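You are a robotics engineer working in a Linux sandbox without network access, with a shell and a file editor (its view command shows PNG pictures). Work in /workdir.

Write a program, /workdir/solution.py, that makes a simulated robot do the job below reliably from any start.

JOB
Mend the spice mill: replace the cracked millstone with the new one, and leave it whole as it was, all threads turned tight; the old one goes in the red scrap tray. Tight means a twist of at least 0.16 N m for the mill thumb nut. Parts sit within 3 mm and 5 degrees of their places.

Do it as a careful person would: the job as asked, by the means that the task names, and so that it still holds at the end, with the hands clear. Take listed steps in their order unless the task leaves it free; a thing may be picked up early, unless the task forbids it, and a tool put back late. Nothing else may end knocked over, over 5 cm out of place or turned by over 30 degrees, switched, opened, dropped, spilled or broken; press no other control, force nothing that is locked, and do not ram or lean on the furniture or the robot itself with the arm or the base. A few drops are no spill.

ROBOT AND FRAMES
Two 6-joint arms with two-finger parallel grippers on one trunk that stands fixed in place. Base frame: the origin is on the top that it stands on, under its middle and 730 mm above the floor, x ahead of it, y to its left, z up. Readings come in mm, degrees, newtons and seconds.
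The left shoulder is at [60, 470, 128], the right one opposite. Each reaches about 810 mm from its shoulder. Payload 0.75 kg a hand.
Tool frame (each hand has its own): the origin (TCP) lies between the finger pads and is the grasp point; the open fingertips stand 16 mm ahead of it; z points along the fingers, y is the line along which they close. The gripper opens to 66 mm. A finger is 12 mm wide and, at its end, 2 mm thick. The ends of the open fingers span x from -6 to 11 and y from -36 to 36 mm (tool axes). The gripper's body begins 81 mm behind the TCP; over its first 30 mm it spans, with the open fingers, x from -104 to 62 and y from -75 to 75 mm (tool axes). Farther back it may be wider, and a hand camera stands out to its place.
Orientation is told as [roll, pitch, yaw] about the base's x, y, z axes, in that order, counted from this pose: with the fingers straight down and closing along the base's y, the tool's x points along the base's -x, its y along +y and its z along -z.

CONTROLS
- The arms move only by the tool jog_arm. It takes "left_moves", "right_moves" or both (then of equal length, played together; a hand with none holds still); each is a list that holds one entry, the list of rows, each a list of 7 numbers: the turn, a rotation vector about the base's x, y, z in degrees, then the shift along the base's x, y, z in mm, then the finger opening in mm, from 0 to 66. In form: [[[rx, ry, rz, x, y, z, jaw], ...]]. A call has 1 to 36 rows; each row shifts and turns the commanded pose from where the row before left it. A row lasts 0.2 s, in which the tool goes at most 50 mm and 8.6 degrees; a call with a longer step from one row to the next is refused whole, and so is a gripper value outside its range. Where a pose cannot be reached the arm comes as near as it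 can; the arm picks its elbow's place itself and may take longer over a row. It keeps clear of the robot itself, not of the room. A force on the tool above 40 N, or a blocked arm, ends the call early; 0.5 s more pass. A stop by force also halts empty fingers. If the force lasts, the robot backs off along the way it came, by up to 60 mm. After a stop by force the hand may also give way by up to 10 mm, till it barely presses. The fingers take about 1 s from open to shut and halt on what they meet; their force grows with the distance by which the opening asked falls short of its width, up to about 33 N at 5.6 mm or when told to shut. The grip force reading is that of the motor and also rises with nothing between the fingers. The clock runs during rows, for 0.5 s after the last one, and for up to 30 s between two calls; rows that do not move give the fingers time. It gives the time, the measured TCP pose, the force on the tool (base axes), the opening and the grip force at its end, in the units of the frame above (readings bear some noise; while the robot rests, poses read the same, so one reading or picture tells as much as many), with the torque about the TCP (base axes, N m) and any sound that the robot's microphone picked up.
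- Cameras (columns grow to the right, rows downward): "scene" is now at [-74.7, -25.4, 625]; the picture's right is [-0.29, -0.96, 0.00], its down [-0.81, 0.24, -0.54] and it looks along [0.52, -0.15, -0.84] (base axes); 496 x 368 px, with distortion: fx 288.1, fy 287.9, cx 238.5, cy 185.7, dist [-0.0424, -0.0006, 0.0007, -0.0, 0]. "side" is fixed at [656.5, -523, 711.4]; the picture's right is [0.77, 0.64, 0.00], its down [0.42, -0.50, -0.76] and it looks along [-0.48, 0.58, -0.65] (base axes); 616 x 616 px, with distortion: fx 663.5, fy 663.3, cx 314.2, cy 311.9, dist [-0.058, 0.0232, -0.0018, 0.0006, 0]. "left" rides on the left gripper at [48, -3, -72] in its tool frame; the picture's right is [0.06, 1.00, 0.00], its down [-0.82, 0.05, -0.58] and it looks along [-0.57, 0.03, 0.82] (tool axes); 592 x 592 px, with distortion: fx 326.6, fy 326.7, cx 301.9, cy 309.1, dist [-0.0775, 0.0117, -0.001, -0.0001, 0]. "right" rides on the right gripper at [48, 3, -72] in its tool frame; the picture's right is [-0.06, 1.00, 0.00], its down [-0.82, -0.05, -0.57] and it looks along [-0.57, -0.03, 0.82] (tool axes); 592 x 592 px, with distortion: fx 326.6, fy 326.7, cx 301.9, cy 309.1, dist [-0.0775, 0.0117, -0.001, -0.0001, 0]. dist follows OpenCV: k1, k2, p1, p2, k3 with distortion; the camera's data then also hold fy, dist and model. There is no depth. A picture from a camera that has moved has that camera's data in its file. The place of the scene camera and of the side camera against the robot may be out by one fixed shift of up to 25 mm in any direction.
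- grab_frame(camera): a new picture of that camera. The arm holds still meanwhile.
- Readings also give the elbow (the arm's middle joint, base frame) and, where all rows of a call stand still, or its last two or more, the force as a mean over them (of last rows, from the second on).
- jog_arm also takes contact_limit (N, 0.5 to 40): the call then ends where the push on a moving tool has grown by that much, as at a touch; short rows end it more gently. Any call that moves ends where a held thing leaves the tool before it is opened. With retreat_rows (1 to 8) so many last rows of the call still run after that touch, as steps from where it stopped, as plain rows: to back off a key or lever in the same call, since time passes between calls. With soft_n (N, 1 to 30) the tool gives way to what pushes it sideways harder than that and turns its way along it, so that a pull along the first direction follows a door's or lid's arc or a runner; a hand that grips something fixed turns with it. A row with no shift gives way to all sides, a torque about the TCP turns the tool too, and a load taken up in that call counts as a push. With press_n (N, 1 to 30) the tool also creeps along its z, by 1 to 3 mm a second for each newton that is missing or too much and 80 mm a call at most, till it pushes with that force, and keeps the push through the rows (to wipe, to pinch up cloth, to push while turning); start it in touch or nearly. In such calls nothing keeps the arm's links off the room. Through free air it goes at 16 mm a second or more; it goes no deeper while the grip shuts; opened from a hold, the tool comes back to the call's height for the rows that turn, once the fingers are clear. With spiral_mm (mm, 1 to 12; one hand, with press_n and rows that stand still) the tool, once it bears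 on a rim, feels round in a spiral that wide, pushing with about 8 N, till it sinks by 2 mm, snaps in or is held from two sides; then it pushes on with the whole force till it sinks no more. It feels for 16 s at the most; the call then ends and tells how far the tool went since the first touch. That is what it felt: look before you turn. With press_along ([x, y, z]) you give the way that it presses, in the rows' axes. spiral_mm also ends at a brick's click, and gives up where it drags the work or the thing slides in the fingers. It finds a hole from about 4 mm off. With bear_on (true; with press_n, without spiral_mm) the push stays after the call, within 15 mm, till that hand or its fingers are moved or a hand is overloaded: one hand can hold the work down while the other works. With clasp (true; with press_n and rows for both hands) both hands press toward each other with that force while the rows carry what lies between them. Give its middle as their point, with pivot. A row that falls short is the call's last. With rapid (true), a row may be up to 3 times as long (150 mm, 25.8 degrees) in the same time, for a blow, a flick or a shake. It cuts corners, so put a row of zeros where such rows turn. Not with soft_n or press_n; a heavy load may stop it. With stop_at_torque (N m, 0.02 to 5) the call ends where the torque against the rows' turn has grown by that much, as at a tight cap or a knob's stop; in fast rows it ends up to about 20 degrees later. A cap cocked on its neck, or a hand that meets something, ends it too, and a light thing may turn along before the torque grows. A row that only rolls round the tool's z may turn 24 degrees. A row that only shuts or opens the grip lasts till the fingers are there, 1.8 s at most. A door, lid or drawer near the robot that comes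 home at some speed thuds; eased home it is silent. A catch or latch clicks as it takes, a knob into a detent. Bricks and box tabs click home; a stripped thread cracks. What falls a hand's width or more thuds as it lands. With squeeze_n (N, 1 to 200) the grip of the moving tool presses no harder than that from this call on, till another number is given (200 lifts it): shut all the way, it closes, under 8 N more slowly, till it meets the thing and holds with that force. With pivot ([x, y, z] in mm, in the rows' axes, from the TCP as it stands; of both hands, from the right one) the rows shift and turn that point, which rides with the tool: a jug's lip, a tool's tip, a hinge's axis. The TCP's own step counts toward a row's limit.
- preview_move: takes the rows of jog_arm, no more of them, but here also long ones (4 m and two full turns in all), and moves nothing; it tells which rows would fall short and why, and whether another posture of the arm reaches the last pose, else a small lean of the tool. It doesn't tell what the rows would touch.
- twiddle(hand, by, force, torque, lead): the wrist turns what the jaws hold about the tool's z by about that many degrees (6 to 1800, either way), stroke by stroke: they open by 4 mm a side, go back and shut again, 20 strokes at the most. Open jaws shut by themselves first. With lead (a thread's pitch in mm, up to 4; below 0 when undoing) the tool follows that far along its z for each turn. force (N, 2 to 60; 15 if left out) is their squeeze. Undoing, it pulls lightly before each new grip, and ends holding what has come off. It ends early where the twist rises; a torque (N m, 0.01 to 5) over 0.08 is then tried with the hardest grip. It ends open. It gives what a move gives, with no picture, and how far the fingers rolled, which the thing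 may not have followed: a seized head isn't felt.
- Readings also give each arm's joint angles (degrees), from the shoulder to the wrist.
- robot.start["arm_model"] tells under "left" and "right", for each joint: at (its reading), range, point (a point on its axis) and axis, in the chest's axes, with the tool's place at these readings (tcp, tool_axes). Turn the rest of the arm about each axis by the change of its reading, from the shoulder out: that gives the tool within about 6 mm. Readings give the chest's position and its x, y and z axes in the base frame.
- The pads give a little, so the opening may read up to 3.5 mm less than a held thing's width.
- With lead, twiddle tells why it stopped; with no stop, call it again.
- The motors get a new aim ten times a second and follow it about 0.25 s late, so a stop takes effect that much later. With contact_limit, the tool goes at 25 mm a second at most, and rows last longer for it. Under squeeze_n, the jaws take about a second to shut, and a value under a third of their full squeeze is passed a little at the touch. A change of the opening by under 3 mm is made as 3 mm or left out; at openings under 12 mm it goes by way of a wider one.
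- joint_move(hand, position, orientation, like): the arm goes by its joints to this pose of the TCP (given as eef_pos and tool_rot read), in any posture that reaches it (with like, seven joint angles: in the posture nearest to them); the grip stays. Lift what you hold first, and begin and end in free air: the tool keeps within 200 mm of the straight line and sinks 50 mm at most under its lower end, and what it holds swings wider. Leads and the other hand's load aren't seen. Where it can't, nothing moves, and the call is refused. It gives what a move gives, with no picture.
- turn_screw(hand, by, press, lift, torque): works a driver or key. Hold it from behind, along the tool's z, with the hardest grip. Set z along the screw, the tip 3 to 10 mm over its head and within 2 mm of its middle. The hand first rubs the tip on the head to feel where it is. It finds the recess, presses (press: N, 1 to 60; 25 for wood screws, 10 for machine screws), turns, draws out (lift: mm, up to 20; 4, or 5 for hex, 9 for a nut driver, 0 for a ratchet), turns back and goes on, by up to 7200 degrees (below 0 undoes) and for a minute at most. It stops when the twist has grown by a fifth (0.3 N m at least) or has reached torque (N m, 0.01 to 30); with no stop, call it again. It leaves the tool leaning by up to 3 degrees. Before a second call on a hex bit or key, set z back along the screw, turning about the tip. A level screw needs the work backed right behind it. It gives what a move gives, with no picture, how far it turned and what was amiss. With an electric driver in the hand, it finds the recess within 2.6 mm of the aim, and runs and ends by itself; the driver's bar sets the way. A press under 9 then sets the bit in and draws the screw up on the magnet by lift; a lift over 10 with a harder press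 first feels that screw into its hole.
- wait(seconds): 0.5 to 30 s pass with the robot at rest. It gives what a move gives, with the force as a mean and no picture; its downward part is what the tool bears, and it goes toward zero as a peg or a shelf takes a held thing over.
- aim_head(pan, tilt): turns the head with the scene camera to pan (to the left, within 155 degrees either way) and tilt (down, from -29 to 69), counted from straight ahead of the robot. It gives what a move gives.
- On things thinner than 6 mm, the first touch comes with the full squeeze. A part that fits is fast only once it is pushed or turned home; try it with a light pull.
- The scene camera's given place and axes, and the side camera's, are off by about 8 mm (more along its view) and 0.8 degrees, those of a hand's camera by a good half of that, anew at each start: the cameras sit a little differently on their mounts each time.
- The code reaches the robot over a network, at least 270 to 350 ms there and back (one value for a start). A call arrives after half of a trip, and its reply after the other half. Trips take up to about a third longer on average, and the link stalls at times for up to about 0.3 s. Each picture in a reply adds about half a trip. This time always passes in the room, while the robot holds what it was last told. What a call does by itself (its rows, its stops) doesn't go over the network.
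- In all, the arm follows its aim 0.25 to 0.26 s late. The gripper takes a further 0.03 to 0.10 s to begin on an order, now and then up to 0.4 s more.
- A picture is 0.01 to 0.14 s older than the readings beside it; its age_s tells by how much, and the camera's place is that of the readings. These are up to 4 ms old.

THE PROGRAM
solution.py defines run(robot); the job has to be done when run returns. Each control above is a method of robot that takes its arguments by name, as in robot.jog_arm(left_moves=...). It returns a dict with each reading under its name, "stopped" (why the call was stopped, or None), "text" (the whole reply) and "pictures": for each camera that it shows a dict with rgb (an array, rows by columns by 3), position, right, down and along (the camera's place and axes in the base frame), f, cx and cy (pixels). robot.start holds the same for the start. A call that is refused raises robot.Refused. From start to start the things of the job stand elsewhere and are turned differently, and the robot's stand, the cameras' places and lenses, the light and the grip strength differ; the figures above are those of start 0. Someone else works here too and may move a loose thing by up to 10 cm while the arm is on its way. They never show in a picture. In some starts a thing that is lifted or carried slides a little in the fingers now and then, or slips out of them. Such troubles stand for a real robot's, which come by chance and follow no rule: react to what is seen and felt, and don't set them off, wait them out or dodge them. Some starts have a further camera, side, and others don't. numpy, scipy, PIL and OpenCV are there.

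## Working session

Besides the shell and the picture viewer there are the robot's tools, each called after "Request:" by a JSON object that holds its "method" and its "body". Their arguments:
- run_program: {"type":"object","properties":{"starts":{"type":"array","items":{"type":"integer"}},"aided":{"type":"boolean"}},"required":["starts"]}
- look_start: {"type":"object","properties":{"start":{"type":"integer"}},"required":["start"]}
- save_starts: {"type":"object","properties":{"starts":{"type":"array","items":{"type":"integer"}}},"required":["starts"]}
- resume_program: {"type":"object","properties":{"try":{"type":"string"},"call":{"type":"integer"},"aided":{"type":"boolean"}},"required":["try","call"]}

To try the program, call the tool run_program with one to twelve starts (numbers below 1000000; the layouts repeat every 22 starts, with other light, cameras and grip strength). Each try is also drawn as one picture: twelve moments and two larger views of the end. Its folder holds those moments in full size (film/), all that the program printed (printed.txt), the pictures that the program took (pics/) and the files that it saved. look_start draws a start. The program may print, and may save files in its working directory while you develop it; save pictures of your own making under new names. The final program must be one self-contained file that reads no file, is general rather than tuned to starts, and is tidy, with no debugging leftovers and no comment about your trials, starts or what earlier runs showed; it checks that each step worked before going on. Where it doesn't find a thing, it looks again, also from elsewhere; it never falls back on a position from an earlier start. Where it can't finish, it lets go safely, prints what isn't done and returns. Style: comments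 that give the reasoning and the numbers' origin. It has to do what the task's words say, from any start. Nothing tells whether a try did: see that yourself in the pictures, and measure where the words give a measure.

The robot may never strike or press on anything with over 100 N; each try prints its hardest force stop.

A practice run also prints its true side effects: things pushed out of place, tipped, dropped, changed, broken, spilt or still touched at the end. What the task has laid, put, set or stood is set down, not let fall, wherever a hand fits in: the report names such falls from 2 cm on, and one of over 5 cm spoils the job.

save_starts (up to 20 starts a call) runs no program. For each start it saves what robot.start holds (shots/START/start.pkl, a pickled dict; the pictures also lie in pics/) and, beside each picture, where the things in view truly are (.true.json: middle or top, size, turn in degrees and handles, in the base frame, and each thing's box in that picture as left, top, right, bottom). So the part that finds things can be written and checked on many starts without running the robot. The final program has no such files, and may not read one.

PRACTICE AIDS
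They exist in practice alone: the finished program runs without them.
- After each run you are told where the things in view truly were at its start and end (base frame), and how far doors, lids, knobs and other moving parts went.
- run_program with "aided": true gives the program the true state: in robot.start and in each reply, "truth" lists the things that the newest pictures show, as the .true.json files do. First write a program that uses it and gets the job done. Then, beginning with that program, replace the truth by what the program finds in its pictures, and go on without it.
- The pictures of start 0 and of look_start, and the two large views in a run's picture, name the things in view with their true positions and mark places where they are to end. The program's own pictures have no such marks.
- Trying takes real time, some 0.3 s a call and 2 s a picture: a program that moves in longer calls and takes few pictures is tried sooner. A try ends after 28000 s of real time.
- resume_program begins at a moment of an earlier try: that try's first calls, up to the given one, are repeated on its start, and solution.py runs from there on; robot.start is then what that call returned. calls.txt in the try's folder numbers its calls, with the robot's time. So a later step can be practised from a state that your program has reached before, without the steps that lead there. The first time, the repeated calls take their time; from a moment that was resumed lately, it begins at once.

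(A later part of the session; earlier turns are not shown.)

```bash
            now = inverse(hand.mill) @ hand.at @ hand.grip
            dbg(' held up at', now[:3, 3], np.degrees(now[:2, 2]), 'to seat', gap_between(self.seat_for(part), hand.at @ hand.grip), tru(part.name))
            if now[2, 3] < seat + (1.3 if part is self.nut else 3):
                part.on_mill = now
                return True
            if not self.wiggle(part, (1.5, 3) if now[2, 3] < guided else (1.5, 3, 4.5, 6)):
                return False
            hand.goal, at = hand.at, flat(hand.at @ hand.grip)
        return False

    def put_on(self, part):
        dbg('PUT ON', part.name)
        hand = self.hand
        hover = max(SPINDLE_TOP + 5, part.tight[0] + 9)
        if part.shape in (STONE, HOOD):
            # These hide most of the mill, so it is first looked at from 85 mm round the waist.
            at = raised(self.seat_for(part), CLEAR + 8)
            swing = np.degrees(85 / length((at[:3, 3] - hand.arm.shoulder)[:2]))
            self.travel(nudged(at, np.r_[0, 0, 0, swing * UP], hand.arm.shoulder) @ inverse(hand.grip))
            view = self.see_load()
            if not any(self.see_mill(view, doubt) for doubt in (3, 15, 45)):
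                raise Trouble('the mill is not in view')
        for attempt in range(8):
            aim = self.seat_for(part)
            self.bring(raised(aim, hover))
            view = self.see_load()
            if not any(self.see_mill(view, doubt) for doubt in (2, 15, 45)):
                raise Trouble('the mill is not in view')
            if part in (self.hopper, self.crank):
                self.see_on_mill(view, self.carrier(part))
            at = self.seat_for(part)
            if length((at - aim)[:2, 3]) > 5:
                continue
            # From the third try on, the aim goes round the measured place.
            if self.insert(part, pose(0.22 * (attempt > 1) * attempt * heading(137 * attempt)) @ at):
                return
            hand.rise(hover + 3 - (hand.at @ hand.grip)[2, 3], hand.grip[:3, 3])
        raise Trouble(f'the {part.name} does not go on')

    def seated(self, part):
        """Whether the part was last seen in its place.  The loose crank droops by 6 degrees."""
        off = part.on_mill[:3, 3] - part.seat * UP
        if part in self.fitted: dbg(' SEATED?', part.name, off, tilt_of(part.on_mill), wrap(yaw_of(part.on_mill) - self.crank_yaw, part.period or 1))
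        return (part in self.fitted and abs(off[2]) < 2.5 and length(off[:2]) < 3.5
                and tilt_of(part.on_mill) < (9 if part is self.crank else 4))

    def refit(self, part):
        self.use(*[part.at[:3, 3]] * (part is self.new_stone))
        hand = self.hand
        if part.lost:
            self.locate(part)
        if self.seated(part):
            return
        self.take(part)
        self.put_on(part)
        self.ease_off()
        for _ in range(2 if part.period else 0):
            # Back to the way it pointed at first; the nut will drag it 2 degrees clockwise.
            lacking = wrap(self.crank_yaw + 1.5 - yaw_of(inverse(hand.mill) @ hand.at @ hand.grip), part.period)
            if abs(lacking) > 1.2:
                hand.shove([[0, 0, 0, 0, 0, lacking]], hand.grip[:3, 3])
        part.on_mill = upright(part.seat * UP, yaw_of(inverse(hand.mill) @ hand.at @ hand.grip))
        self.fitted.append(part)
        self.let_go()
        hand.loosen(1.5)
        self.overlook()
        self.check_on_mill(part)
        if not self.seated(part):
            raise Trouble(f'the {part.name} does not sit in its place')

    # ---- The nut ----

    def regrip(self, roll, squeeze, height):
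        """Open, wind the last joint to 'roll', come back onto the axis, and close again."""
        hand, nut = self.hand, self.nut
        self.open()
        hand.roll(roll - hand.aim[5])
        nut.on_mill = pose(height * UP)
        self.check_on_mill(nut)
        goal = hand.goal = hand.arm.stance(carry(hand.mill, (height + nut.hold) * UP), self.pad(nut), 0, roll)
        dbg(' regrip', gap_between(goal, hand.at, PAD), nut.on_mill[:3, 3], height)
        for _ in range(3):
            if length(gap_between(hand.at, goal, PAD)[:3] * [1, 1, 0.5]) > 1.1:
                hand.step(goal, PAD, reverse=True)
                dbg('  centre', gap_between(goal, hand.at, PAD))
        self.close(nut, hand.mill @ nut.on_mill, squeeze)

    def undo_nut(self):
        """Ends with the nut free in the hand.  The last stroke spans the thread's end,
        so that the fingers never open round a nut that merely lies on the spindle."""
        hand, nut = self.hand, self.nut
        self.grasp_on_mill(nut, 0, 150)
        height = nut.on_mill[2, 3] if nut.on_mill[2, 3] > nut.seat + 1.5 else nut.seat
        hand.roll(-40, pace=4)   # it is tight over the first 30 degrees
        dbg(' break', hand.twist, hand.width, fz(hand), tru(nut.name))
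        hand.roll(-250)
        height += PITCH * 290 / 360
        for _ in range(14):
            if height > THREAD_START + 0.2:
                before, free = hand.at[2, 3], hand.force[2]
                hand.rise(6, PAD)
                dbg(' pull', hand.at[2, 3] - before, hand.force[2] - free, fz(hand))
                if hand.force[2] > -9:
                    return
                hand.shove([[0, 0, -6, 0, 0, 0]])
            sweep = ROLL if height > THREAD_START - 1 else 145
            # A light grip lets the nut climb, and does not drag the mill about.
            self.regrip(sweep, 15, min(height, THREAD_START))
            if nut.on_mill[2, 3] < height - 2:
                height = nut.on_mill[2, 3]
            hand.roll(-2 * sweep)
            height += PITCH * 2 * sweep / 360
            dbg(' stroke', hand.twist, fz(hand), tru(nut.name))
        raise Trouble('the nut does not come off')

    def start_nut(self):
        """Ends with the nut in the hand and on the thread; gives its height."""
        hand, nut = self.hand, self.nut
        if nut.lost:
            self.locate(nut)
        if nut in self.fitted and nut.on_mill[2, 3] < THREAD_START - 1:
            self.grasp_on_mill(nut, 0, -150)
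            return nut.on_mill[2, 3] - 0.7
        self.take(nut)
        self.put_on(nut)
        self.fitted.append(nut)
        hand.roll(ROLL - hand.aim[5], pace=12)
        dbg(' started', hand.twist, fz(hand), (hand.at @ hand.grip)[2, 3], tru(nut.name))
        height = THREAD_START - PITCH * 2 * ROLL / 360
        self.regrip(-150, 15, height)
        return height

    def do_up_nut(self):
        self.use()
        hand, nut = self.hand, self.nut
        height = self.start_nut()
        # Whole strokes down to a turn above the seat.  The count of turns is the
        # finer measure; the pictures tell whether the nut has followed them.
        for stroke in range(12):
            left = (height - nut.seat) / PITCH * 360 - 360
            if left < 60:
                break
            hand.shove([[0, 0, -1, 0, 0, 0]])
            hand.roll(min(300, left))
            height -= PITCH * min(300, left) / 360
            dbg(' stroke', stroke, hand.twist, fz(hand), (hand.at @ hand.grip)[2, 3], tru(nut.name))
            self.regrip(-150, 15, height)
            height = max(height, nut.on_mill[2, 3] - 1.2)
        else:
            raise Trouble('the nut does not take the thread')
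        hand.set_jaw(0, squeeze_n=200)
        self.tighten()
        hand.roll(-2)
        self.let_go()
        self.overlook()
        self.check_on_mill(nut)
        dbg(' NUT', nut.on_mill[:3, 3], tilt_of(nut.on_mill))
        if nut.on_mill[2, 3] > nut.seat + 2.5:
            raise Trouble('the nut is tight but not down')

    def tighten(self):
        """Turn on in small steps until the twist has grown by enough.  It grows by
        0.01 N m a degree, so a step of 18 degrees cannot overdo it."""
        hand, twists, strained = self.hand, [], 0
        for _ in range(90):
            # The roll joint's own friction reads as up to 0.07 N m.
            free = np.clip(np.median(twists[:5]), -0.03, 0.09) if twists else 0.0
            load = twists[-1] - free if twists else 0.0
            strained += load > 0.8 * TIGHT
            if load > TIGHT or strained > 6:
                return
            if hand.aim[5] > ROLL - 18:
                self.regrip(-150, 200, self.nut.seat)
            hand.roll(18 if load < 0.05 else 3, pace=6)
            twists.append(-hand.twist)
            dbg(' tighten', hand.joints[5], hand.aim[5] - hand.joints[5], hand.twist, hand.width, fz(hand), tru(self.nut.name))
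        raise Trouble('the nut does not come tight')

    # ---- From start to end ----

    def still_holds(self):
        """Whether the part is still in the fingers; the spindle between them reads under 11 mm."""
        try:
            return self.hand.width > 11 and bool(self.see_load())
        except Trouble:
            return False

    def get_clear(self):
        """After trouble: note a part that has slipped out, and bring the hand into free air."""
        hand = self.hand
        if not hand:
            return
        part = hand.load
        if part and part not in self.fitted and not self.still_holds():
            self.lose(part, hand.at @ hand.grip)
        if part and (part.lost or part in self.fitted):
            hand.load = None
        if hand.hang < hand.sag(hand.at) - 5:
            hand.shove([[0, 0, hand.sag(hand.at) - hand.hang - 2, 0, 0, 0]])
        if hand.load:
            at = hand.at @ hand.grip
            on_spindle = length((at - hand.mill)[:2, 3]) < 20
            hand.rise(max(15, (SPINDLE_TOP + 8 - at[2, 3]) * on_spindle), hand.grip[:3, 3])
        else:
            hand.set_jaw(OPEN)
            hand.rise(20, PAD)

    def persist(self, step, *arguments):
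        """Do a step; after trouble get clear, and try again from how things then stand."""
        for attempt in range(6):
            try:
                if attempt:
                    self.get_clear()
                return step(*arguments)
            except Trouble as trouble:
                print(f'Trouble: {trouble}')
                dbg('TROUBLE', trouble)
                last = trouble
        raise last

    def run(self):
        for hand in self.hands:
            hand.reset_aim()
        self.persist(self.find_things)
        self.persist(self.note_crank)
        for part in (self.nut, self.crank, self.hopper, self.hood, self.sleeve):
            self.persist(self.set_aside, part)
        self.persist(self.scrap, self.old_stone)
        for part in (self.new_stone, self.sleeve, self.hood, self.hopper, self.crank):
            self.persist(self.refit, part)
        self.persist(self.do_up_nut)
        self.check_on_mill(self.crank); self.seated(self.crank)
        self.rest(self.hand)
E
python3 - <<'E'
def rep(a,b):
    global s
    assert s.count(a)==1,(s.count(a),a)
    s=s.replace(a,b)
s=open('/workdir/src/e_hand.py').read()
a=s.index("    def approach(self"); b=s.index("    def set_jaw(")
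s=s[:a]+s[b:]
open('/workdir/src/e_hand.py','w').write(s)
s=open('/workdir/src/a_geom.py').read()
rep('''def inverse(matrix):''','''def flat(matrix):
    """The pose stood upright on the table."""
    return upright(matrix[:3, 3] * [1, 1, 0], yaw_of(matrix))


def inverse(matrix):''')
open('/workdir/src/a_geom.py','w').write(s)
s=open('/workdir/src/g_job.py').read()
rep("""        # The same mill from the head tells how the two cameras' places differ.
        self.rest(hand) if length((hand.mill - self.mill)[:2, 3]) > 45 else None
""","""        if length((hand.mill - self.mill)[:2, 3]) > 45:
            # The mill itself has been moved since the head saw it.
            self.rest(hand)
            shape = self.mill_shape([self.crank])
            fit = self.survey().view.find(shape, hand.mill, (25, 25, 15, 1.5, 1.5, 5), 40, tries=5)
            self.mill = fit.at if fit.support > 0.5 else hand.mill
""")
open('/workdir/src/g_job.py','w').write(s)
E
cat > tmp/names.py <<'E'
# crude undefined-name / attribute check
import ast,builtins,sys
src=open('/workdir/solution.py').read(); t=ast.parse(src)
top=set(dir(builtins))
for n in ast.walk(t):
    if isinstance(n,(ast.FunctionDef,ast.ClassDef)): top.add(n.name)
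    elif isinstance(n,ast.Name) and isinstance(n.ctx,ast.Store): top.add(n.id)
    elif isinstance(n,ast.arg): top.add(n.arg)
    elif isinstance(n,ast.alias): top.add((n.asname or n.name).split('.')[0])
    elif isinstance(n,ast.ExceptHandler) and n.name: top.add(n.name)
print('undefined',{n.id for n in ast.walk(t) if isinstance(n,ast.Name) and n.id not in top})
att={n.attr for n in ast.walk(t) if isinstance(n,ast.Attribute) and isinstance(n.ctx,ast.Store)}|{n.name for n in ast.walk(t) if isinstance(n,ast.FunctionDef)}|{x.id for c in ast.walk(t) if isinstance(c,ast.ClassDef) for a in c.body if isinstance(a,ast.Assign) for x in a.targets if isinstance(x,ast.Name)}
def root(n): return n.id if isinstance(n,ast.Name) else n.attr if isinstance(n,ast.Attribute) else ''
print('attrs',{(root(n.value),n.attr) for n in ast.walk(t) if isinstance(n,ast.Attribute) and root(n.value) in ('self','hand','part','arm','view','fit','nut','plan','other','carrier') and n.attr not in att})
used={n.attr for n in ast.walk(t) if isinstance(n,ast.Attribute) and isinstance(n.ctx,ast.Load)}|{n.id for n in ast.walk(t) if isinstance(n,ast.Name) and isinstance(n.ctx,ast.Load)}
print('unused',{n.name for n in ast.walk(t) if isinstance(n,(ast.FunctionDef,ast.ClassDef)) and n.name not in used and not n.name.startswith('__')}|{n.attr for n in ast.walk(t) if isinstance(n,ast.Attribute) and isinstance(n.ctx,ast.Store) and n.attr not in used})
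E
python3 tmp/mk.py; python3 tmp/names.py
```

```text
undefined set()
attrs set()
unused {'on_level'}
```

```bash
cd /workdir && wc -l src/*.py tmp/harness.py solution.py && cat src/g_job.py
```

```text
    95 src/a_geom.py
   140 src/b_shape.py
    58 src/c_parts.py
   190 src/d_view.py
   290 src/e_hand.py
    85 src/f_scene.py
   477 src/g_job.py
   355 src/h_job.py
    34 tmp/harness.py
  1724 solution.py
  3448 total


# --------------------------------------------------------------------------
# The bench: what is where, and how a hand sees, takes and puts a part.
# --------------------------------------------------------------------------

PAD = np.array([2.0, 0.0, 11.0])   # where the pads bear, in the tool frame: they toe in at their tips
CLEAR = SPINDLE_TOP + 16           # a height that passes over the spindle and the crank's knob
LOW = 90.0                         # a height that passes over the parts on the table
ROLL = 162.0                       # the last joint stops at 170 degrees either way
HEAD = (0, 68)                     # pan and tilt at which the scene camera takes in most of the table


class Bench:

    def __init__(self, robot):
        self.robot = robot
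        self.hands = [Hand(robot, side) for side in ('left', 'right')]
        self.hand = None          # the hand that is at work
        self.old_stone = Part('cracked millstone', STONE, 52, 29, 26, 200, (163,), 60)
        self.new_stone = Part('new millstone', STONE, 52, 29, 26, 200, (163,), 60)
        self.sleeve = Part('drive sleeve', SLEEVE, 85, 44, 20, 200, (154, 93), 60)
        self.hood = Part('mill hood', HOOD, 33.8, 62, 46, 200, (52,))
        self.hopper = Part('mill hopper', HOPPER, 92, 26, 57.4, 15, (102,))
        self.crank = Part('mill crank', CRANK, 140.3, 8.5, 26, 200, (151,), 360)
        self.nut = Part('mill thumb nut', NUT, 152.8, 9.5, 30, 200, (163,))
        self.fitted = [self.old_stone, self.sleeve, self.hood, self.hopper, self.crank, self.nut]
        self.parts = self.fitted + [self.new_stone]
        self.mill = None          # the mill as the scene camera first saw it
        self.tray = None
        self.shift = np.zeros(3)  # from the scene camera's places to those noted for the tray and the parts
        self.crank_yaw = None     # the way the crank pointed at first, in the mill's frame
        self.leaflet = None       # for each cell of a ground plan, the distance to the leaflet
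        self.bare = None          # the cells that were bare table at first

    # ---- Seeing from the head ----

    def survey(self, shift=(0, 0, 0)):
        view = View(self.robot.grab_frame(camera='scene')['pictures']['scene'])
        view.at = pose(shift) @ view.at
        return Plan(view)

    def find_things(self):
        """Find the mill, the tray and the new stone, turning the head if need be."""
        for hand in self.hands:
            self.rest(hand)
        mill = tray = stone = None
        for pan, tilt in (HEAD, (0, 55), (30, 62), (-30, 62), (60, 68), (-60, 68)):
            self.robot.aim_head(pan=pan, tilt=tilt)
            plan = self.survey()
            if (pan, tilt) == HEAD:
                self.leaflet, self.bare = room_round(plan.leaflet()), plan.bare
            mill = mill or plan.find(self.mill_shape([self.crank]), 'brass', 70, 52, range(0, 90, 15))
            tray = tray or plan.find(TRAY, 'red', 15, 78, range(0, 180, 15))
            stone = stone or plan.find(STONE, 'white', 25, 42, (0, 20, 40))
            if mill and tray and stone:
                break
        else:
            raise Trouble('the mill, the tray or the new stone is not in view')
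        if (pan, tilt) != HEAD:
            self.robot.aim_head(pan=HEAD[0], tilt=HEAD[1])
        dbg('scene', mill.at[:3, 3], mill.support, tray.at[:3, 3], tray.support, stone.at[:3, 3], stone.support)
        self.mill, self.tray, self.new_stone.at = mill.at, flat(tray.at), flat(stone.at)

    def strays(self, part):
        """Places of things on what was bare table, other than the known parts; the nearest first."""
        self.rest(self.hand)
        new = cv2.erode(self.bare.astype(np.uint8), disc(5)) & ~self.survey().bare
        _, _, sizes, middles = cv2.connectedComponentsWithStats(new.astype(np.uint8))
        places = [(GROUND[int(row), int(column)] + self.shift) * [1, 1, 0]
                  for (column, row), size in zip(middles[1:], sizes[1:, 4]) if size > 8]
        known = [other.at[:3, 3] for other in self.parts if other is not part and other not in self.fitted]
        places = [place for place in places if all(length((place - other)[:2]) > 45 for other in known)]
        dbg(' strays', places)
        return sorted(places, key=lambda place: length(place - part.at[:3, 3]))

    def free_spot(self):
        """Bare table for a part and the fingers round it, in easy reach and near the mill."""
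        hand = self.hand
        room = room_round(~self.survey(self.shift).bare)
        reach, far = (length((GROUND - place)[..., :2]) for place in (hand.arm.shoulder, hand.mill[:3, 3]))
        # The gripper's body needs 130 mm from tall things: the leaflet, the mill, the robot's post.
        spots = GROUND[(room > 45) & (reach > 220) & (reach < 500) & (far > 150) & (length(GROUND) > 140)]
        if not len(spots):
            raise Trouble('there is no free place on the table')
        cells = cell_of(spots)
        ways = [np.linspace(start, spots, 12) for start in (hand.arm.shoulder, hand.mill[:3, 3])]
        tall = np.minimum(self.leaflet[cell_of(ways[0])].min(0), self.leaflet[cell_of(ways[1][4:])].min(0))
        inner = length((ways[1] - hand.arm.shoulder)[..., :2]).min(0)
        cost = (far[cells] + abs(reach[cells] - 350) + 30 * np.maximum(0, 75 - room[cells])
                + 10 * np.maximum(0, 130 - tall) + 10 * np.maximum(0, 210 - inner))
        dbg(' spot', spots[cost.argmin()], room[cells][cost.argmin()], tall[cost.argmin()], cost.min())
        return spots[cost.argmin()]

    # ---- Seeing from the hand ----

    def mill_shape(self, without=()):
        return Shape([BASE] + [(part.shape, part.on_mill) for part in self.fitted if part not in without], 163)

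    def see_fingers(self, view):
        """The fingers in the hand's picture tell how its camera sits.  Their cut-outs
        also fit fairly well, so the search goes on until nearly every edge point fits."""
        hand, fingers = self.hand, Fingers(self.hand.width)
        view.blinds = []
        shifts = itertools.product((0, -4, 4, -8, 8), (0, -4, 4, -8, 8), (0, -7, 7, -14, 14))
        for shift in sorted(shifts, key=lambda shift: length(np.divide(shift, (1, 1, 2)))):
            fit = view.refine(fingers, pose(view.at[:3, :3] @ shift) @ hand.at, hand.at,
                              (6, 6, 6, 0.7, 0.7, 0.7), reaches=(14, 7, 3, 2))
            if fit.support > 0.92:
                dbg(' fingers', gap_between(hand.at, fit.at), fit.support)
                hand.learn(view, fingers, fit, hand.tool_for, (0.3, 0.3, 0.4, 0.15, 0.15, 0.15))
                break
        view.blinds = [(fingers, hand.at)]
        return fit.support > 0.92

    def see_mill(self, view, doubt=3.0, without=()):
        """Fit the mill, expected within about 'doubt' mm, and learn from it."""
        hand, shape = self.hand, self.mill_shape(without)
        doubts = (doubt,) * 2 + (min(doubt, 15),) + (min(1 + doubt / 5, 4),) * 2 + (1 + doubt / 2,)
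        fit = max((view.find(shape, raised(hand.mill, lift), doubts, 2.5 * doubt, (0, -20, 20) if doubt > 20 else (0,))
                   for lift in ((0, -15, 15) if doubt > 10 else (0,))), key=lambda fit: fit.score)
        dbg(' mill', gap_between(hand.mill, fit.at, 150 * UP), fit.support, fit.count, tru('spice mill base'))
        # A true fit has 0.55 to 0.9 of its points on edges, a chance one under 0.35.
        if fit.support < (0.55 if doubt > 10 else 0.45) or fit.count < 40:
            return False
        moved = length(gap_between(hand.mill, fit.at)[[0, 1, 5]])
        if hand.trained and moved > 3:
            hand.loosen(moved)
        hand.learn(view, shape, fit, hand.mill_for, (0.3, 0.3, 0.5, 0.2, 0.2, 0.3))
        return True

    def see_part(self, view, part, guess, within, yaws=(0,), blinds=(), slant=3):
        doubt = (max(within, 2),) * 2 + (1 + slant, slant, slant, 8 if len(yaws) == 1 else 180)
        fit = view.find(part.shape, guess, doubt, within, yaws, blinds, tries=4)
        fit = view.settle(part.shape, fit, guess, doubt, part.hold * UP, blinds)
        dbg(' part', part.name, fit.at[:3, 3], gap_between(guess, fit.at), fit.support, fit.count, tru(part.name))
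        return fit if fit.support > 0.6 and fit.count > 30 else None

    def see_on_mill(self, view, part, yaws=(0,)):
        """Measure how a part sits on the mill.  One picture gives depth to 1.5 mm only,
        so a part that is about at its seat is fitted again at just that height."""
        mill, blinds = self.hand.mill, [(self.mill_shape([part]), self.hand.mill)]
        fit = self.see_part(view, part, mill @ part.on_mill, 3, yaws, blinds)
        if fit and part is not self.nut and abs(fit.at[2, 3] - part.seat) < 3.5:
            level = raised(flat(fit.at), part.seat)
            droop = 4 if part is self.crank else 0.3
            fit = view.refine(part.shape, fit.at, level, (3, 3, 0.2, droop, droop, 8), blinds)
        if fit:
            part.on_mill = inverse(mill) @ fit.at
        return fit

    def see_load(self):
        """Look, and measure how the held part sits in the fingers; it may have slid in them."""
        hand, part = self.hand, self.hand.load
        view, doubt, fits = hand.look(), (3, 3, 3, 6, 6, 6), []
        # The fingers centre what they hold.
        guess = hand.at @ pose([0, -carry(hand.grip, part.hold * UP)[1], 0]) @ hand.grip
        for slide, (swing, spin) in itertools.product(np.arange(0, part.shape.height - part.hold + 4, 6),
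                                                      ((0, 0), (10, 0), (-10, 0), (0, 12), (0, -12))):
            start = nudged(guess, np.r_[-slide * guess[:3, 2], swing * hand.at[:3, 1] + spin * guess[:3, 2]],
                           carry(hand.at, PAD))
            fit = view.refine(part.shape, start, start, doubt, reaches=(12, 6, 2.5))
            fits.append(view.settle(part.shape, fit, start, doubt, part.hold * UP))
            if fits[-1].support > 0.72:
                break
        fit = max(fits, key=lambda fit: fit.score)
        dbg(' load', part.name, gap_between(guess, fit.at), fit.support, fit.count, (inverse(hand.at) @ fit.at)[:3, 3], np.degrees((inverse(hand.at) @ fit.at)[:2, 2]), tru(part.name), len(fits))
        if fit.support < 0.55:
            raise Trouble(f'the {part.name} is not in the hand')
        hand.grip, hand.held_width = inverse(hand.at) @ fit.at, hand.width
        view.blinds.append((part.shape, fit.at))
        return view

    # ---- Getting about ----

    def rest(self, hand):
        """Straight ahead of its shoulder and high up, an arm is out of the way and out of the picture."""
        goal = hand.arm.stance(hand.arm.shoulder * [1, 1, 0] + [330, 0, 320], np.zeros(3))
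        if length(hand.at[:2, 3] - goal[:2, 3]) > 60:
            up = raised(hand.at, max(0, 320 - hand.at[2, 3]))
            if hand.arm.stretch(up) < 580:
                hand.go(up)
            hand.go(goal)

    def underside(self, at):
        """The height of the lowest point of the fingers and their load."""
        hand = self.hand
        tips = carry(at, [0, 0, 20])[2]
        return min(tips, (at @ hand.grip)[2, 3] - 3) if hand.load else tips

    def travel(self, goal):
        """Up, then across to above the goal, then down to it."""
        hand = self.hand
        start, end = hand.at[:3, 3], goal[:3, 3]
        if length((end - start)[:2]) > 30 or length(gap_between(hand.at, goal)[3:]) > 20:
            way = np.linspace(start, end, 20)
            level = CLEAR if length((way - hand.mill[:3, 3])[:, :2]).min() < 150 else LOW
            if self.underside(hand.at) < level - 8:
                hand.go(raised(hand.at, level - self.underside(hand.at)), pace=20)
            hand.go(raised(goal, max(0, level - self.underside(goal))))
        if abs(gap_between(hand.goal, goal)).max() > 0.1:
            hand.go(goal, pace=25)

    def approach(self, goal, point):
        """Come to rest in free air at this pose, slantwise from above, so that
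        all joints have taken up their slack and none has to come back."""
        hand = self.hand
        self.travel(hand.aside(raised(goal, 48), 14))
        hand.go(hand.aside(raised(goal, 16), 4), pace=12)
        for height, share, gain in ((8, 1.5, 0.9), (3, 0.4, 0.6), (0, 0, 0.5)):
            hand.step(hand.aside(raised(goal, height), share), point, gain)
        dbg(' approach', gap_between(goal, hand.at, point))

    def look_at(self, place, height, roll=0.0):
        """A picture with this place about in the middle of the part below the fingers."""
        arm, point = self.hand.arm, np.array([-15, 0, height])
        self.travel(arm.stance(place, point, arm.lean_for([place + 15 * UP], point + [15, 0, 0]), roll))
        return self.hand.look()

    def overlook(self, roll=0.0, height=135.0):
        return self.look_at(carry(self.hand.mill, 90 * UP), height, roll)

    def find_mill(self):
        """Look at the mill from above; if it has been moved, search wider and from other sides."""
        self.hand.jaw = OPEN
        for roll, height, doubt in ((0, 135, 4), (0, 165, 15), (0, 165, 45), (60, 165, 45), (-60, 165, 45)):
            view = self.overlook(roll, height)
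            if self.see_mill(view, doubt):
                if doubt > 10:
                    view = self.overlook()
                    self.see_mill(view)
                return view
        raise Trouble('the mill is not in view')

    def train(self):
        """Look at the mill from four sides with three openings, to learn the hand's offsets."""
        hand, fingers_seen = self.hand, False
        unknown = [self.crank] if self.crank_yaw is None else []
        hand.expect_mill(self.mill)
        for roll, height, opening, doubt in ((0, 160, 30, 15), (65, 145, 50, 5), (-65, 145, 66, 5), (0, 130, 66, 3)):
            hand.jaw = opening
            view = self.overlook(roll, height)
            fingers_seen |= self.see_fingers(view)
            if not any(self.see_mill(view, wider, unknown) for wider in (doubt, 15, 45)):
                raise Trouble('the mill is not in view')
        if not fingers_seen:
            raise Trouble('the fingers cannot be made out')
        if length((hand.mill - self.mill)[:2, 3]) > 45:
            # The mill itself has been moved since the head saw it.
            self.rest(hand)
            shape = self.mill_shape([self.crank])
            fit = self.survey().view.find(shape, hand.mill, (25, 25, 15, 1.5, 1.5, 5), 40, tries=5)
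            self.mill = fit.at if fit.support > 0.5 else hand.mill
        hand.trained, hand.scene_shift = True, hand.mill[:3, 3] - self.mill[:3, 3]
        dbg(' state', hand.state)

    def use(self, *places):
        """Work on with the hand that has the shortest way to the farthest of the mill and
        these places, unless the leaflet stands in that way; the other one goes to rest."""
        def cost(hand):
            ways = [np.linspace(hand.arm.shoulder, place, 30) for place in (self.mill[:3, 3], *places)]
            return max(length((way[-1] - way[0])[:2]) + 1000 * (self.leaflet[cell_of(way)].min() < 30) for way in ways)

        if self.hand and self.hand.load:
            return
        hand = min(self.hands, key=cost)
        if hand is not self.hand:
            if self.hand:
                self.rest(self.hand)
            self.hand = hand
            dbg('USE', hand.side)
            if hand.trained:
                hand.loosen(4)
                self.find_mill()
        if not hand.trained:
            self.train()
        # The two hands' ideas of a place differ by some centimetres.
        change, self.shift = pose((hand.scene_shift - self.shift) * [1, 1, 0]), hand.scene_shift
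        self.tray = change @ self.tray
        for part in self.parts:
            part.at = change @ part.at

    # ---- Taking ----

    def pad(self, part):
        """The nut is held on the roll axis, so that it can be turned."""
        return PAD - [1.2, 0, 0] if part is self.nut else PAD

    def grasp(self, part, at, lean, roll=0.0):
        """The tool's pose for holding a part that has this pose."""
        arm, place = self.hand.arm, carry(at, part.hold * UP)
        if part is self.crank:
            # Along the crank, or up to 25 degrees off where the last joint would be at its stop.
            roll = np.clip(wrap(bearing(place - arm.shoulder) - yaw_of(at)), -155, 155)
        slant = np.cross(UP, at[:3, 2])
        return nudged(arm.stance(place, self.pad(part), lean, roll), np.r_[0, 0, 0, np.degrees(slant)], place)

    def lean(self, part, *places):
        """The lean at which the hand can take a part over the spindle and to these places."""
        over = carry(self.hand.mill, (SPINDLE_TOP + part.hold + 55) * UP)
        places = [over] + [place * [1, 1, 0] + (part.hold + 80) * UP for place in places]
        return 0 if part in (self.nut, self.crank) else self.hand.arm.lean_for(places, PAD)

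    def hover(self, part):
        """How far above the grasp the fingertips are well over the part's top."""
        return part.shape.height - part.hold + 13

    def close(self, part, at, squeeze=None):
        hand = self.hand
        hand.set_jaw(0, squeeze_n=squeeze or part.squeeze)
        dbg(' close', part.name, gap_between(hand.goal, hand.at), hand.width, hand.reply[hand.side + '_grip_force'])
        if not -4.5 < hand.width - part.width < 2:
            raise Trouble(f'the fingers did not close on the {part.name}')
        hand.load, hand.grip, hand.held_width = part, inverse(hand.at) @ at, hand.width

    def open(self):
        hand = self.hand
        part, hand.load = hand.load, None
        hand.set_jaw(part.width + 18)

    def lose(self, part, at):
        """Note that a part is no longer where it was thought to be."""
        if part in self.fitted:
            self.fitted.remove(part)
        part.lost, part.at = True, flat(at)

    def check_on_mill(self, part):
        """Look from where the hand is, and measure the mill and this part on it."""
        view = self.hand.look()
        if not self.see_mill(view):
            self.find_mill()
            raise Trouble('the mill has moved')
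        if not self.see_on_mill(view, part):
            self.lose(part, self.hand.mill @ part.on_mill)
            raise Trouble(f'the {part.name} is not in its place')

    def grasp_on_mill(self, part, lean=0, roll=0.0):
        hand = self.hand
        hand.jaw = min(OPEN, part.width + 20)

        def goal():
            return self.grasp(part, hand.mill @ upright(part.on_mill[:3, 3], yaw_of(part.on_mill)), lean, roll)

        self.approach(raised(goal(), self.hover(part)), PAD)
        self.check_on_mill(part)
        if length(gap_between(hand.goal, goal(), PAD)[[0, 1, 5]]) > 7:
            raise Trouble(f'the {part.name} has moved')
        hand.descend(goal(), PAD)
        self.close(part, hand.mill @ part.on_mill)

    def locate(self, part):
        """A part that has gone missing near the mill may be on the spindle."""
        hand = self.hand
        if length((part.at - hand.mill)[:2, 3]) < 60:
            view = self.find_mill()
            fits = [self.see_part(view, part, upright(carry(hand.mill, height * UP), yaw_of(part.at)), 5,
                                  range(0, part.period or 1, 15), [(self.mill_shape(), hand.mill)], 6)
                    for height in (part.seat, *part.tight)]
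            fit = max(filter(None, fits), key=lambda fit: fit.score, default=None)
            if fit:
                part.on_mill = inverse(hand.mill) @ fit.at
                self.fitted.append(part)
        part.lost = False

    def spot(self, part, place, roll):
        """Whether a look at this place shows the part there or round about."""
        hand = self.hand
        view = self.look_at(place * [1, 1, 0] + part.shape.height * UP, 120, roll)
        # The mill's bed and the other stone look much like a stone.
        others = [hand.mill] + [other.at for other in self.parts
                                if other.shape is part.shape and other is not part and other not in self.fitted]
        for within in (25, 120):
            fit = self.see_part(view, part, upright(place * [1, 1, 0] + 3 * UP, yaw_of(part.at)), within,
                                range(0, part.period or 1, 15), [(self.mill_shape(), hand.mill)], 10)
            if fit and all(length((fit.at - other)[:2, 3]) > 40 for other in others):
                part.at = fit.at
                return True
        return False

    def find_on_table(self, part):
        """Look for a part where it was last seen; then at whatever is new on the table."""
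        self.hand.jaw = OPEN
        last = part.at[:3, 3]
        if not (any(self.spot(part, last, roll) for roll in (0, 80, -80))
                or any(self.spot(part, place, 0) for place in self.strays(part)[:4])):
            part.lost = True
            raise Trouble(f'the {part.name} is not in view')

    def pick_up(self, part, lean):
        dbg('PICK UP', part.name, lean)
        hand = self.hand
        hand.jaw = min(OPEN, part.width + 20)
        self.approach(pose(self.hover(part) * part.at[:3, 2]) @ self.grasp(part, part.at, lean), PAD)
        fit = self.see_part(hand.look(), part, part.at, 6)
        if not fit or length(gap_between(part.at, fit.at, part.hold * UP)[:2]) > 6:
            raise Trouble(f'the {part.name} has moved')
        part.at = fit.at
        hand.descend(self.grasp(part, part.at, lean), PAD, part.at[:3, 2])
        self.close(part, part.at)
        hand.rise(15, PAD)
        self.see_load()

    # ---- Putting ----

    def lower(self, at, tight, last, guided=-np.inf):
        """Lower the held part along the z of the pose 'at', slowly near the heights in
        'tight', down to the height 'last'.  Gives whether something held it up.  Below
        the height 'guided' the mill leads the part, and the hand goes along with that."""
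        hand = self.hand
        mouth, line = hand.grip[:3, 3], at @ inverse(hand.grip)
        height, free = hand.goal[2, 3] - line[2, 3], [np.clip(hand.force, -4, 3)]
        while height > last:
            if height < guided:
                drift = gap_between(hand.goal, hand.at, mouth)[:3] * [1, 1, 0]
                sideways = (hand.force - np.median(free[:6], 0)) * [1, 1, 0]
                # The arm gives about a millimetre to the newton; readings stray by 3 N.
                give = 0.4 * sideways * max(0, 1 - 3 / (length(sideways) + 1e-6))
                hand.goal, line = pose(drift) @ hand.goal, pose(drift + give) @ line
            height -= np.clip(min([height - z - 4 for z in tight if height > z - 4.5], default=0), 1.5, 7)
            hand.step(raised(line, height), mouth)
            behind = gap_between(hand.goal, hand.at, mouth)[2]
            dbg(' lower', height, gap_between(hand.goal, hand.at, mouth), fz(hand), hand.hang)
            if behind > 0.3 and hand.force[2] > np.median(free, 0)[2] + 8:
                return True
            free.append(hand.force)
            if behind > 2.5:
                # A joint may just have stuck; then a little more push sets it going.
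                hand.step(hand.goal, mouth)
                dbg(' again', height, gap_between(hand.goal, hand.at, mouth), fz(hand), hand.hang)
                if gap_between(hand.goal, hand.at, mouth)[2] > behind - 0.4:
                    return True
        return False

    def held_as(self, place, yaw=None, period=None, roll=0.0):
        """The held part's pose upright at a place, with the last joint at 'roll', or as
        nearly so as the wanted yaw, give or take whole periods, allows."""
        hand = self.hand
        natural = (yaw_of(hand.at @ hand.grip) + bearing(place - hand.arm.shoulder)
                   - bearing(hand.at[:3, 1]) + 90 - roll)
        return upright(place, natural + (wrap(yaw - natural, period) if period else 0))

    def bring(self, at):
        """Bring the held part to this pose, in free air."""
        self.approach(at @ inverse(self.hand.grip), self.hand.grip[:3, 3])

    def ease_off(self, share=1.5):
        """Take back the push with which the held part was set down."""
        hand = self.hand
        hand.shove([[0, 0, share * max(0, hand.at[2, 3] - hand.goal[2, 3]), 0, 0, 0]])

    def let_go(self):
        hand, part = self.hand, self.hand.load
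        part.at = hand.at @ hand.grip
        self.open()
        dbg(' opened', gap_between(part.at, hand.at @ hand.grip), tru(part.name))
        hand.rise(10, PAD)
        hand.go(raised(hand.at, self.hover(part) + 5), pace=10)

    def set_down(self, place, floor=0.0):
        """Stand the held part at a place, and see that it stands there."""
        hand, part = self.hand, self.hand.load
        dbg('SET DOWN', part.name, place)
        self.see_load()
        if not self.lower(self.held_as(place * [1, 1, 0]), (floor + 3, floor - 3), floor - 12):
            raise Trouble(f'the {part.name} did not touch down')
        dbg(' touched', (hand.at @ hand.grip)[2, 3], tru(part.name))
        if (hand.at @ hand.grip)[2, 3] > floor + 9:
            raise Trouble(f'something is in the way of the {part.name}')
        self.ease_off()
        self.let_go()
        view = hand.look()
        fit = self.see_part(view, part, part.at, 6)
        if not fit:
            self.lose(part, part.at)
            raise Trouble(f'the {part.name} does not stand where it was put')
        part.at = fit.at
        return view
```

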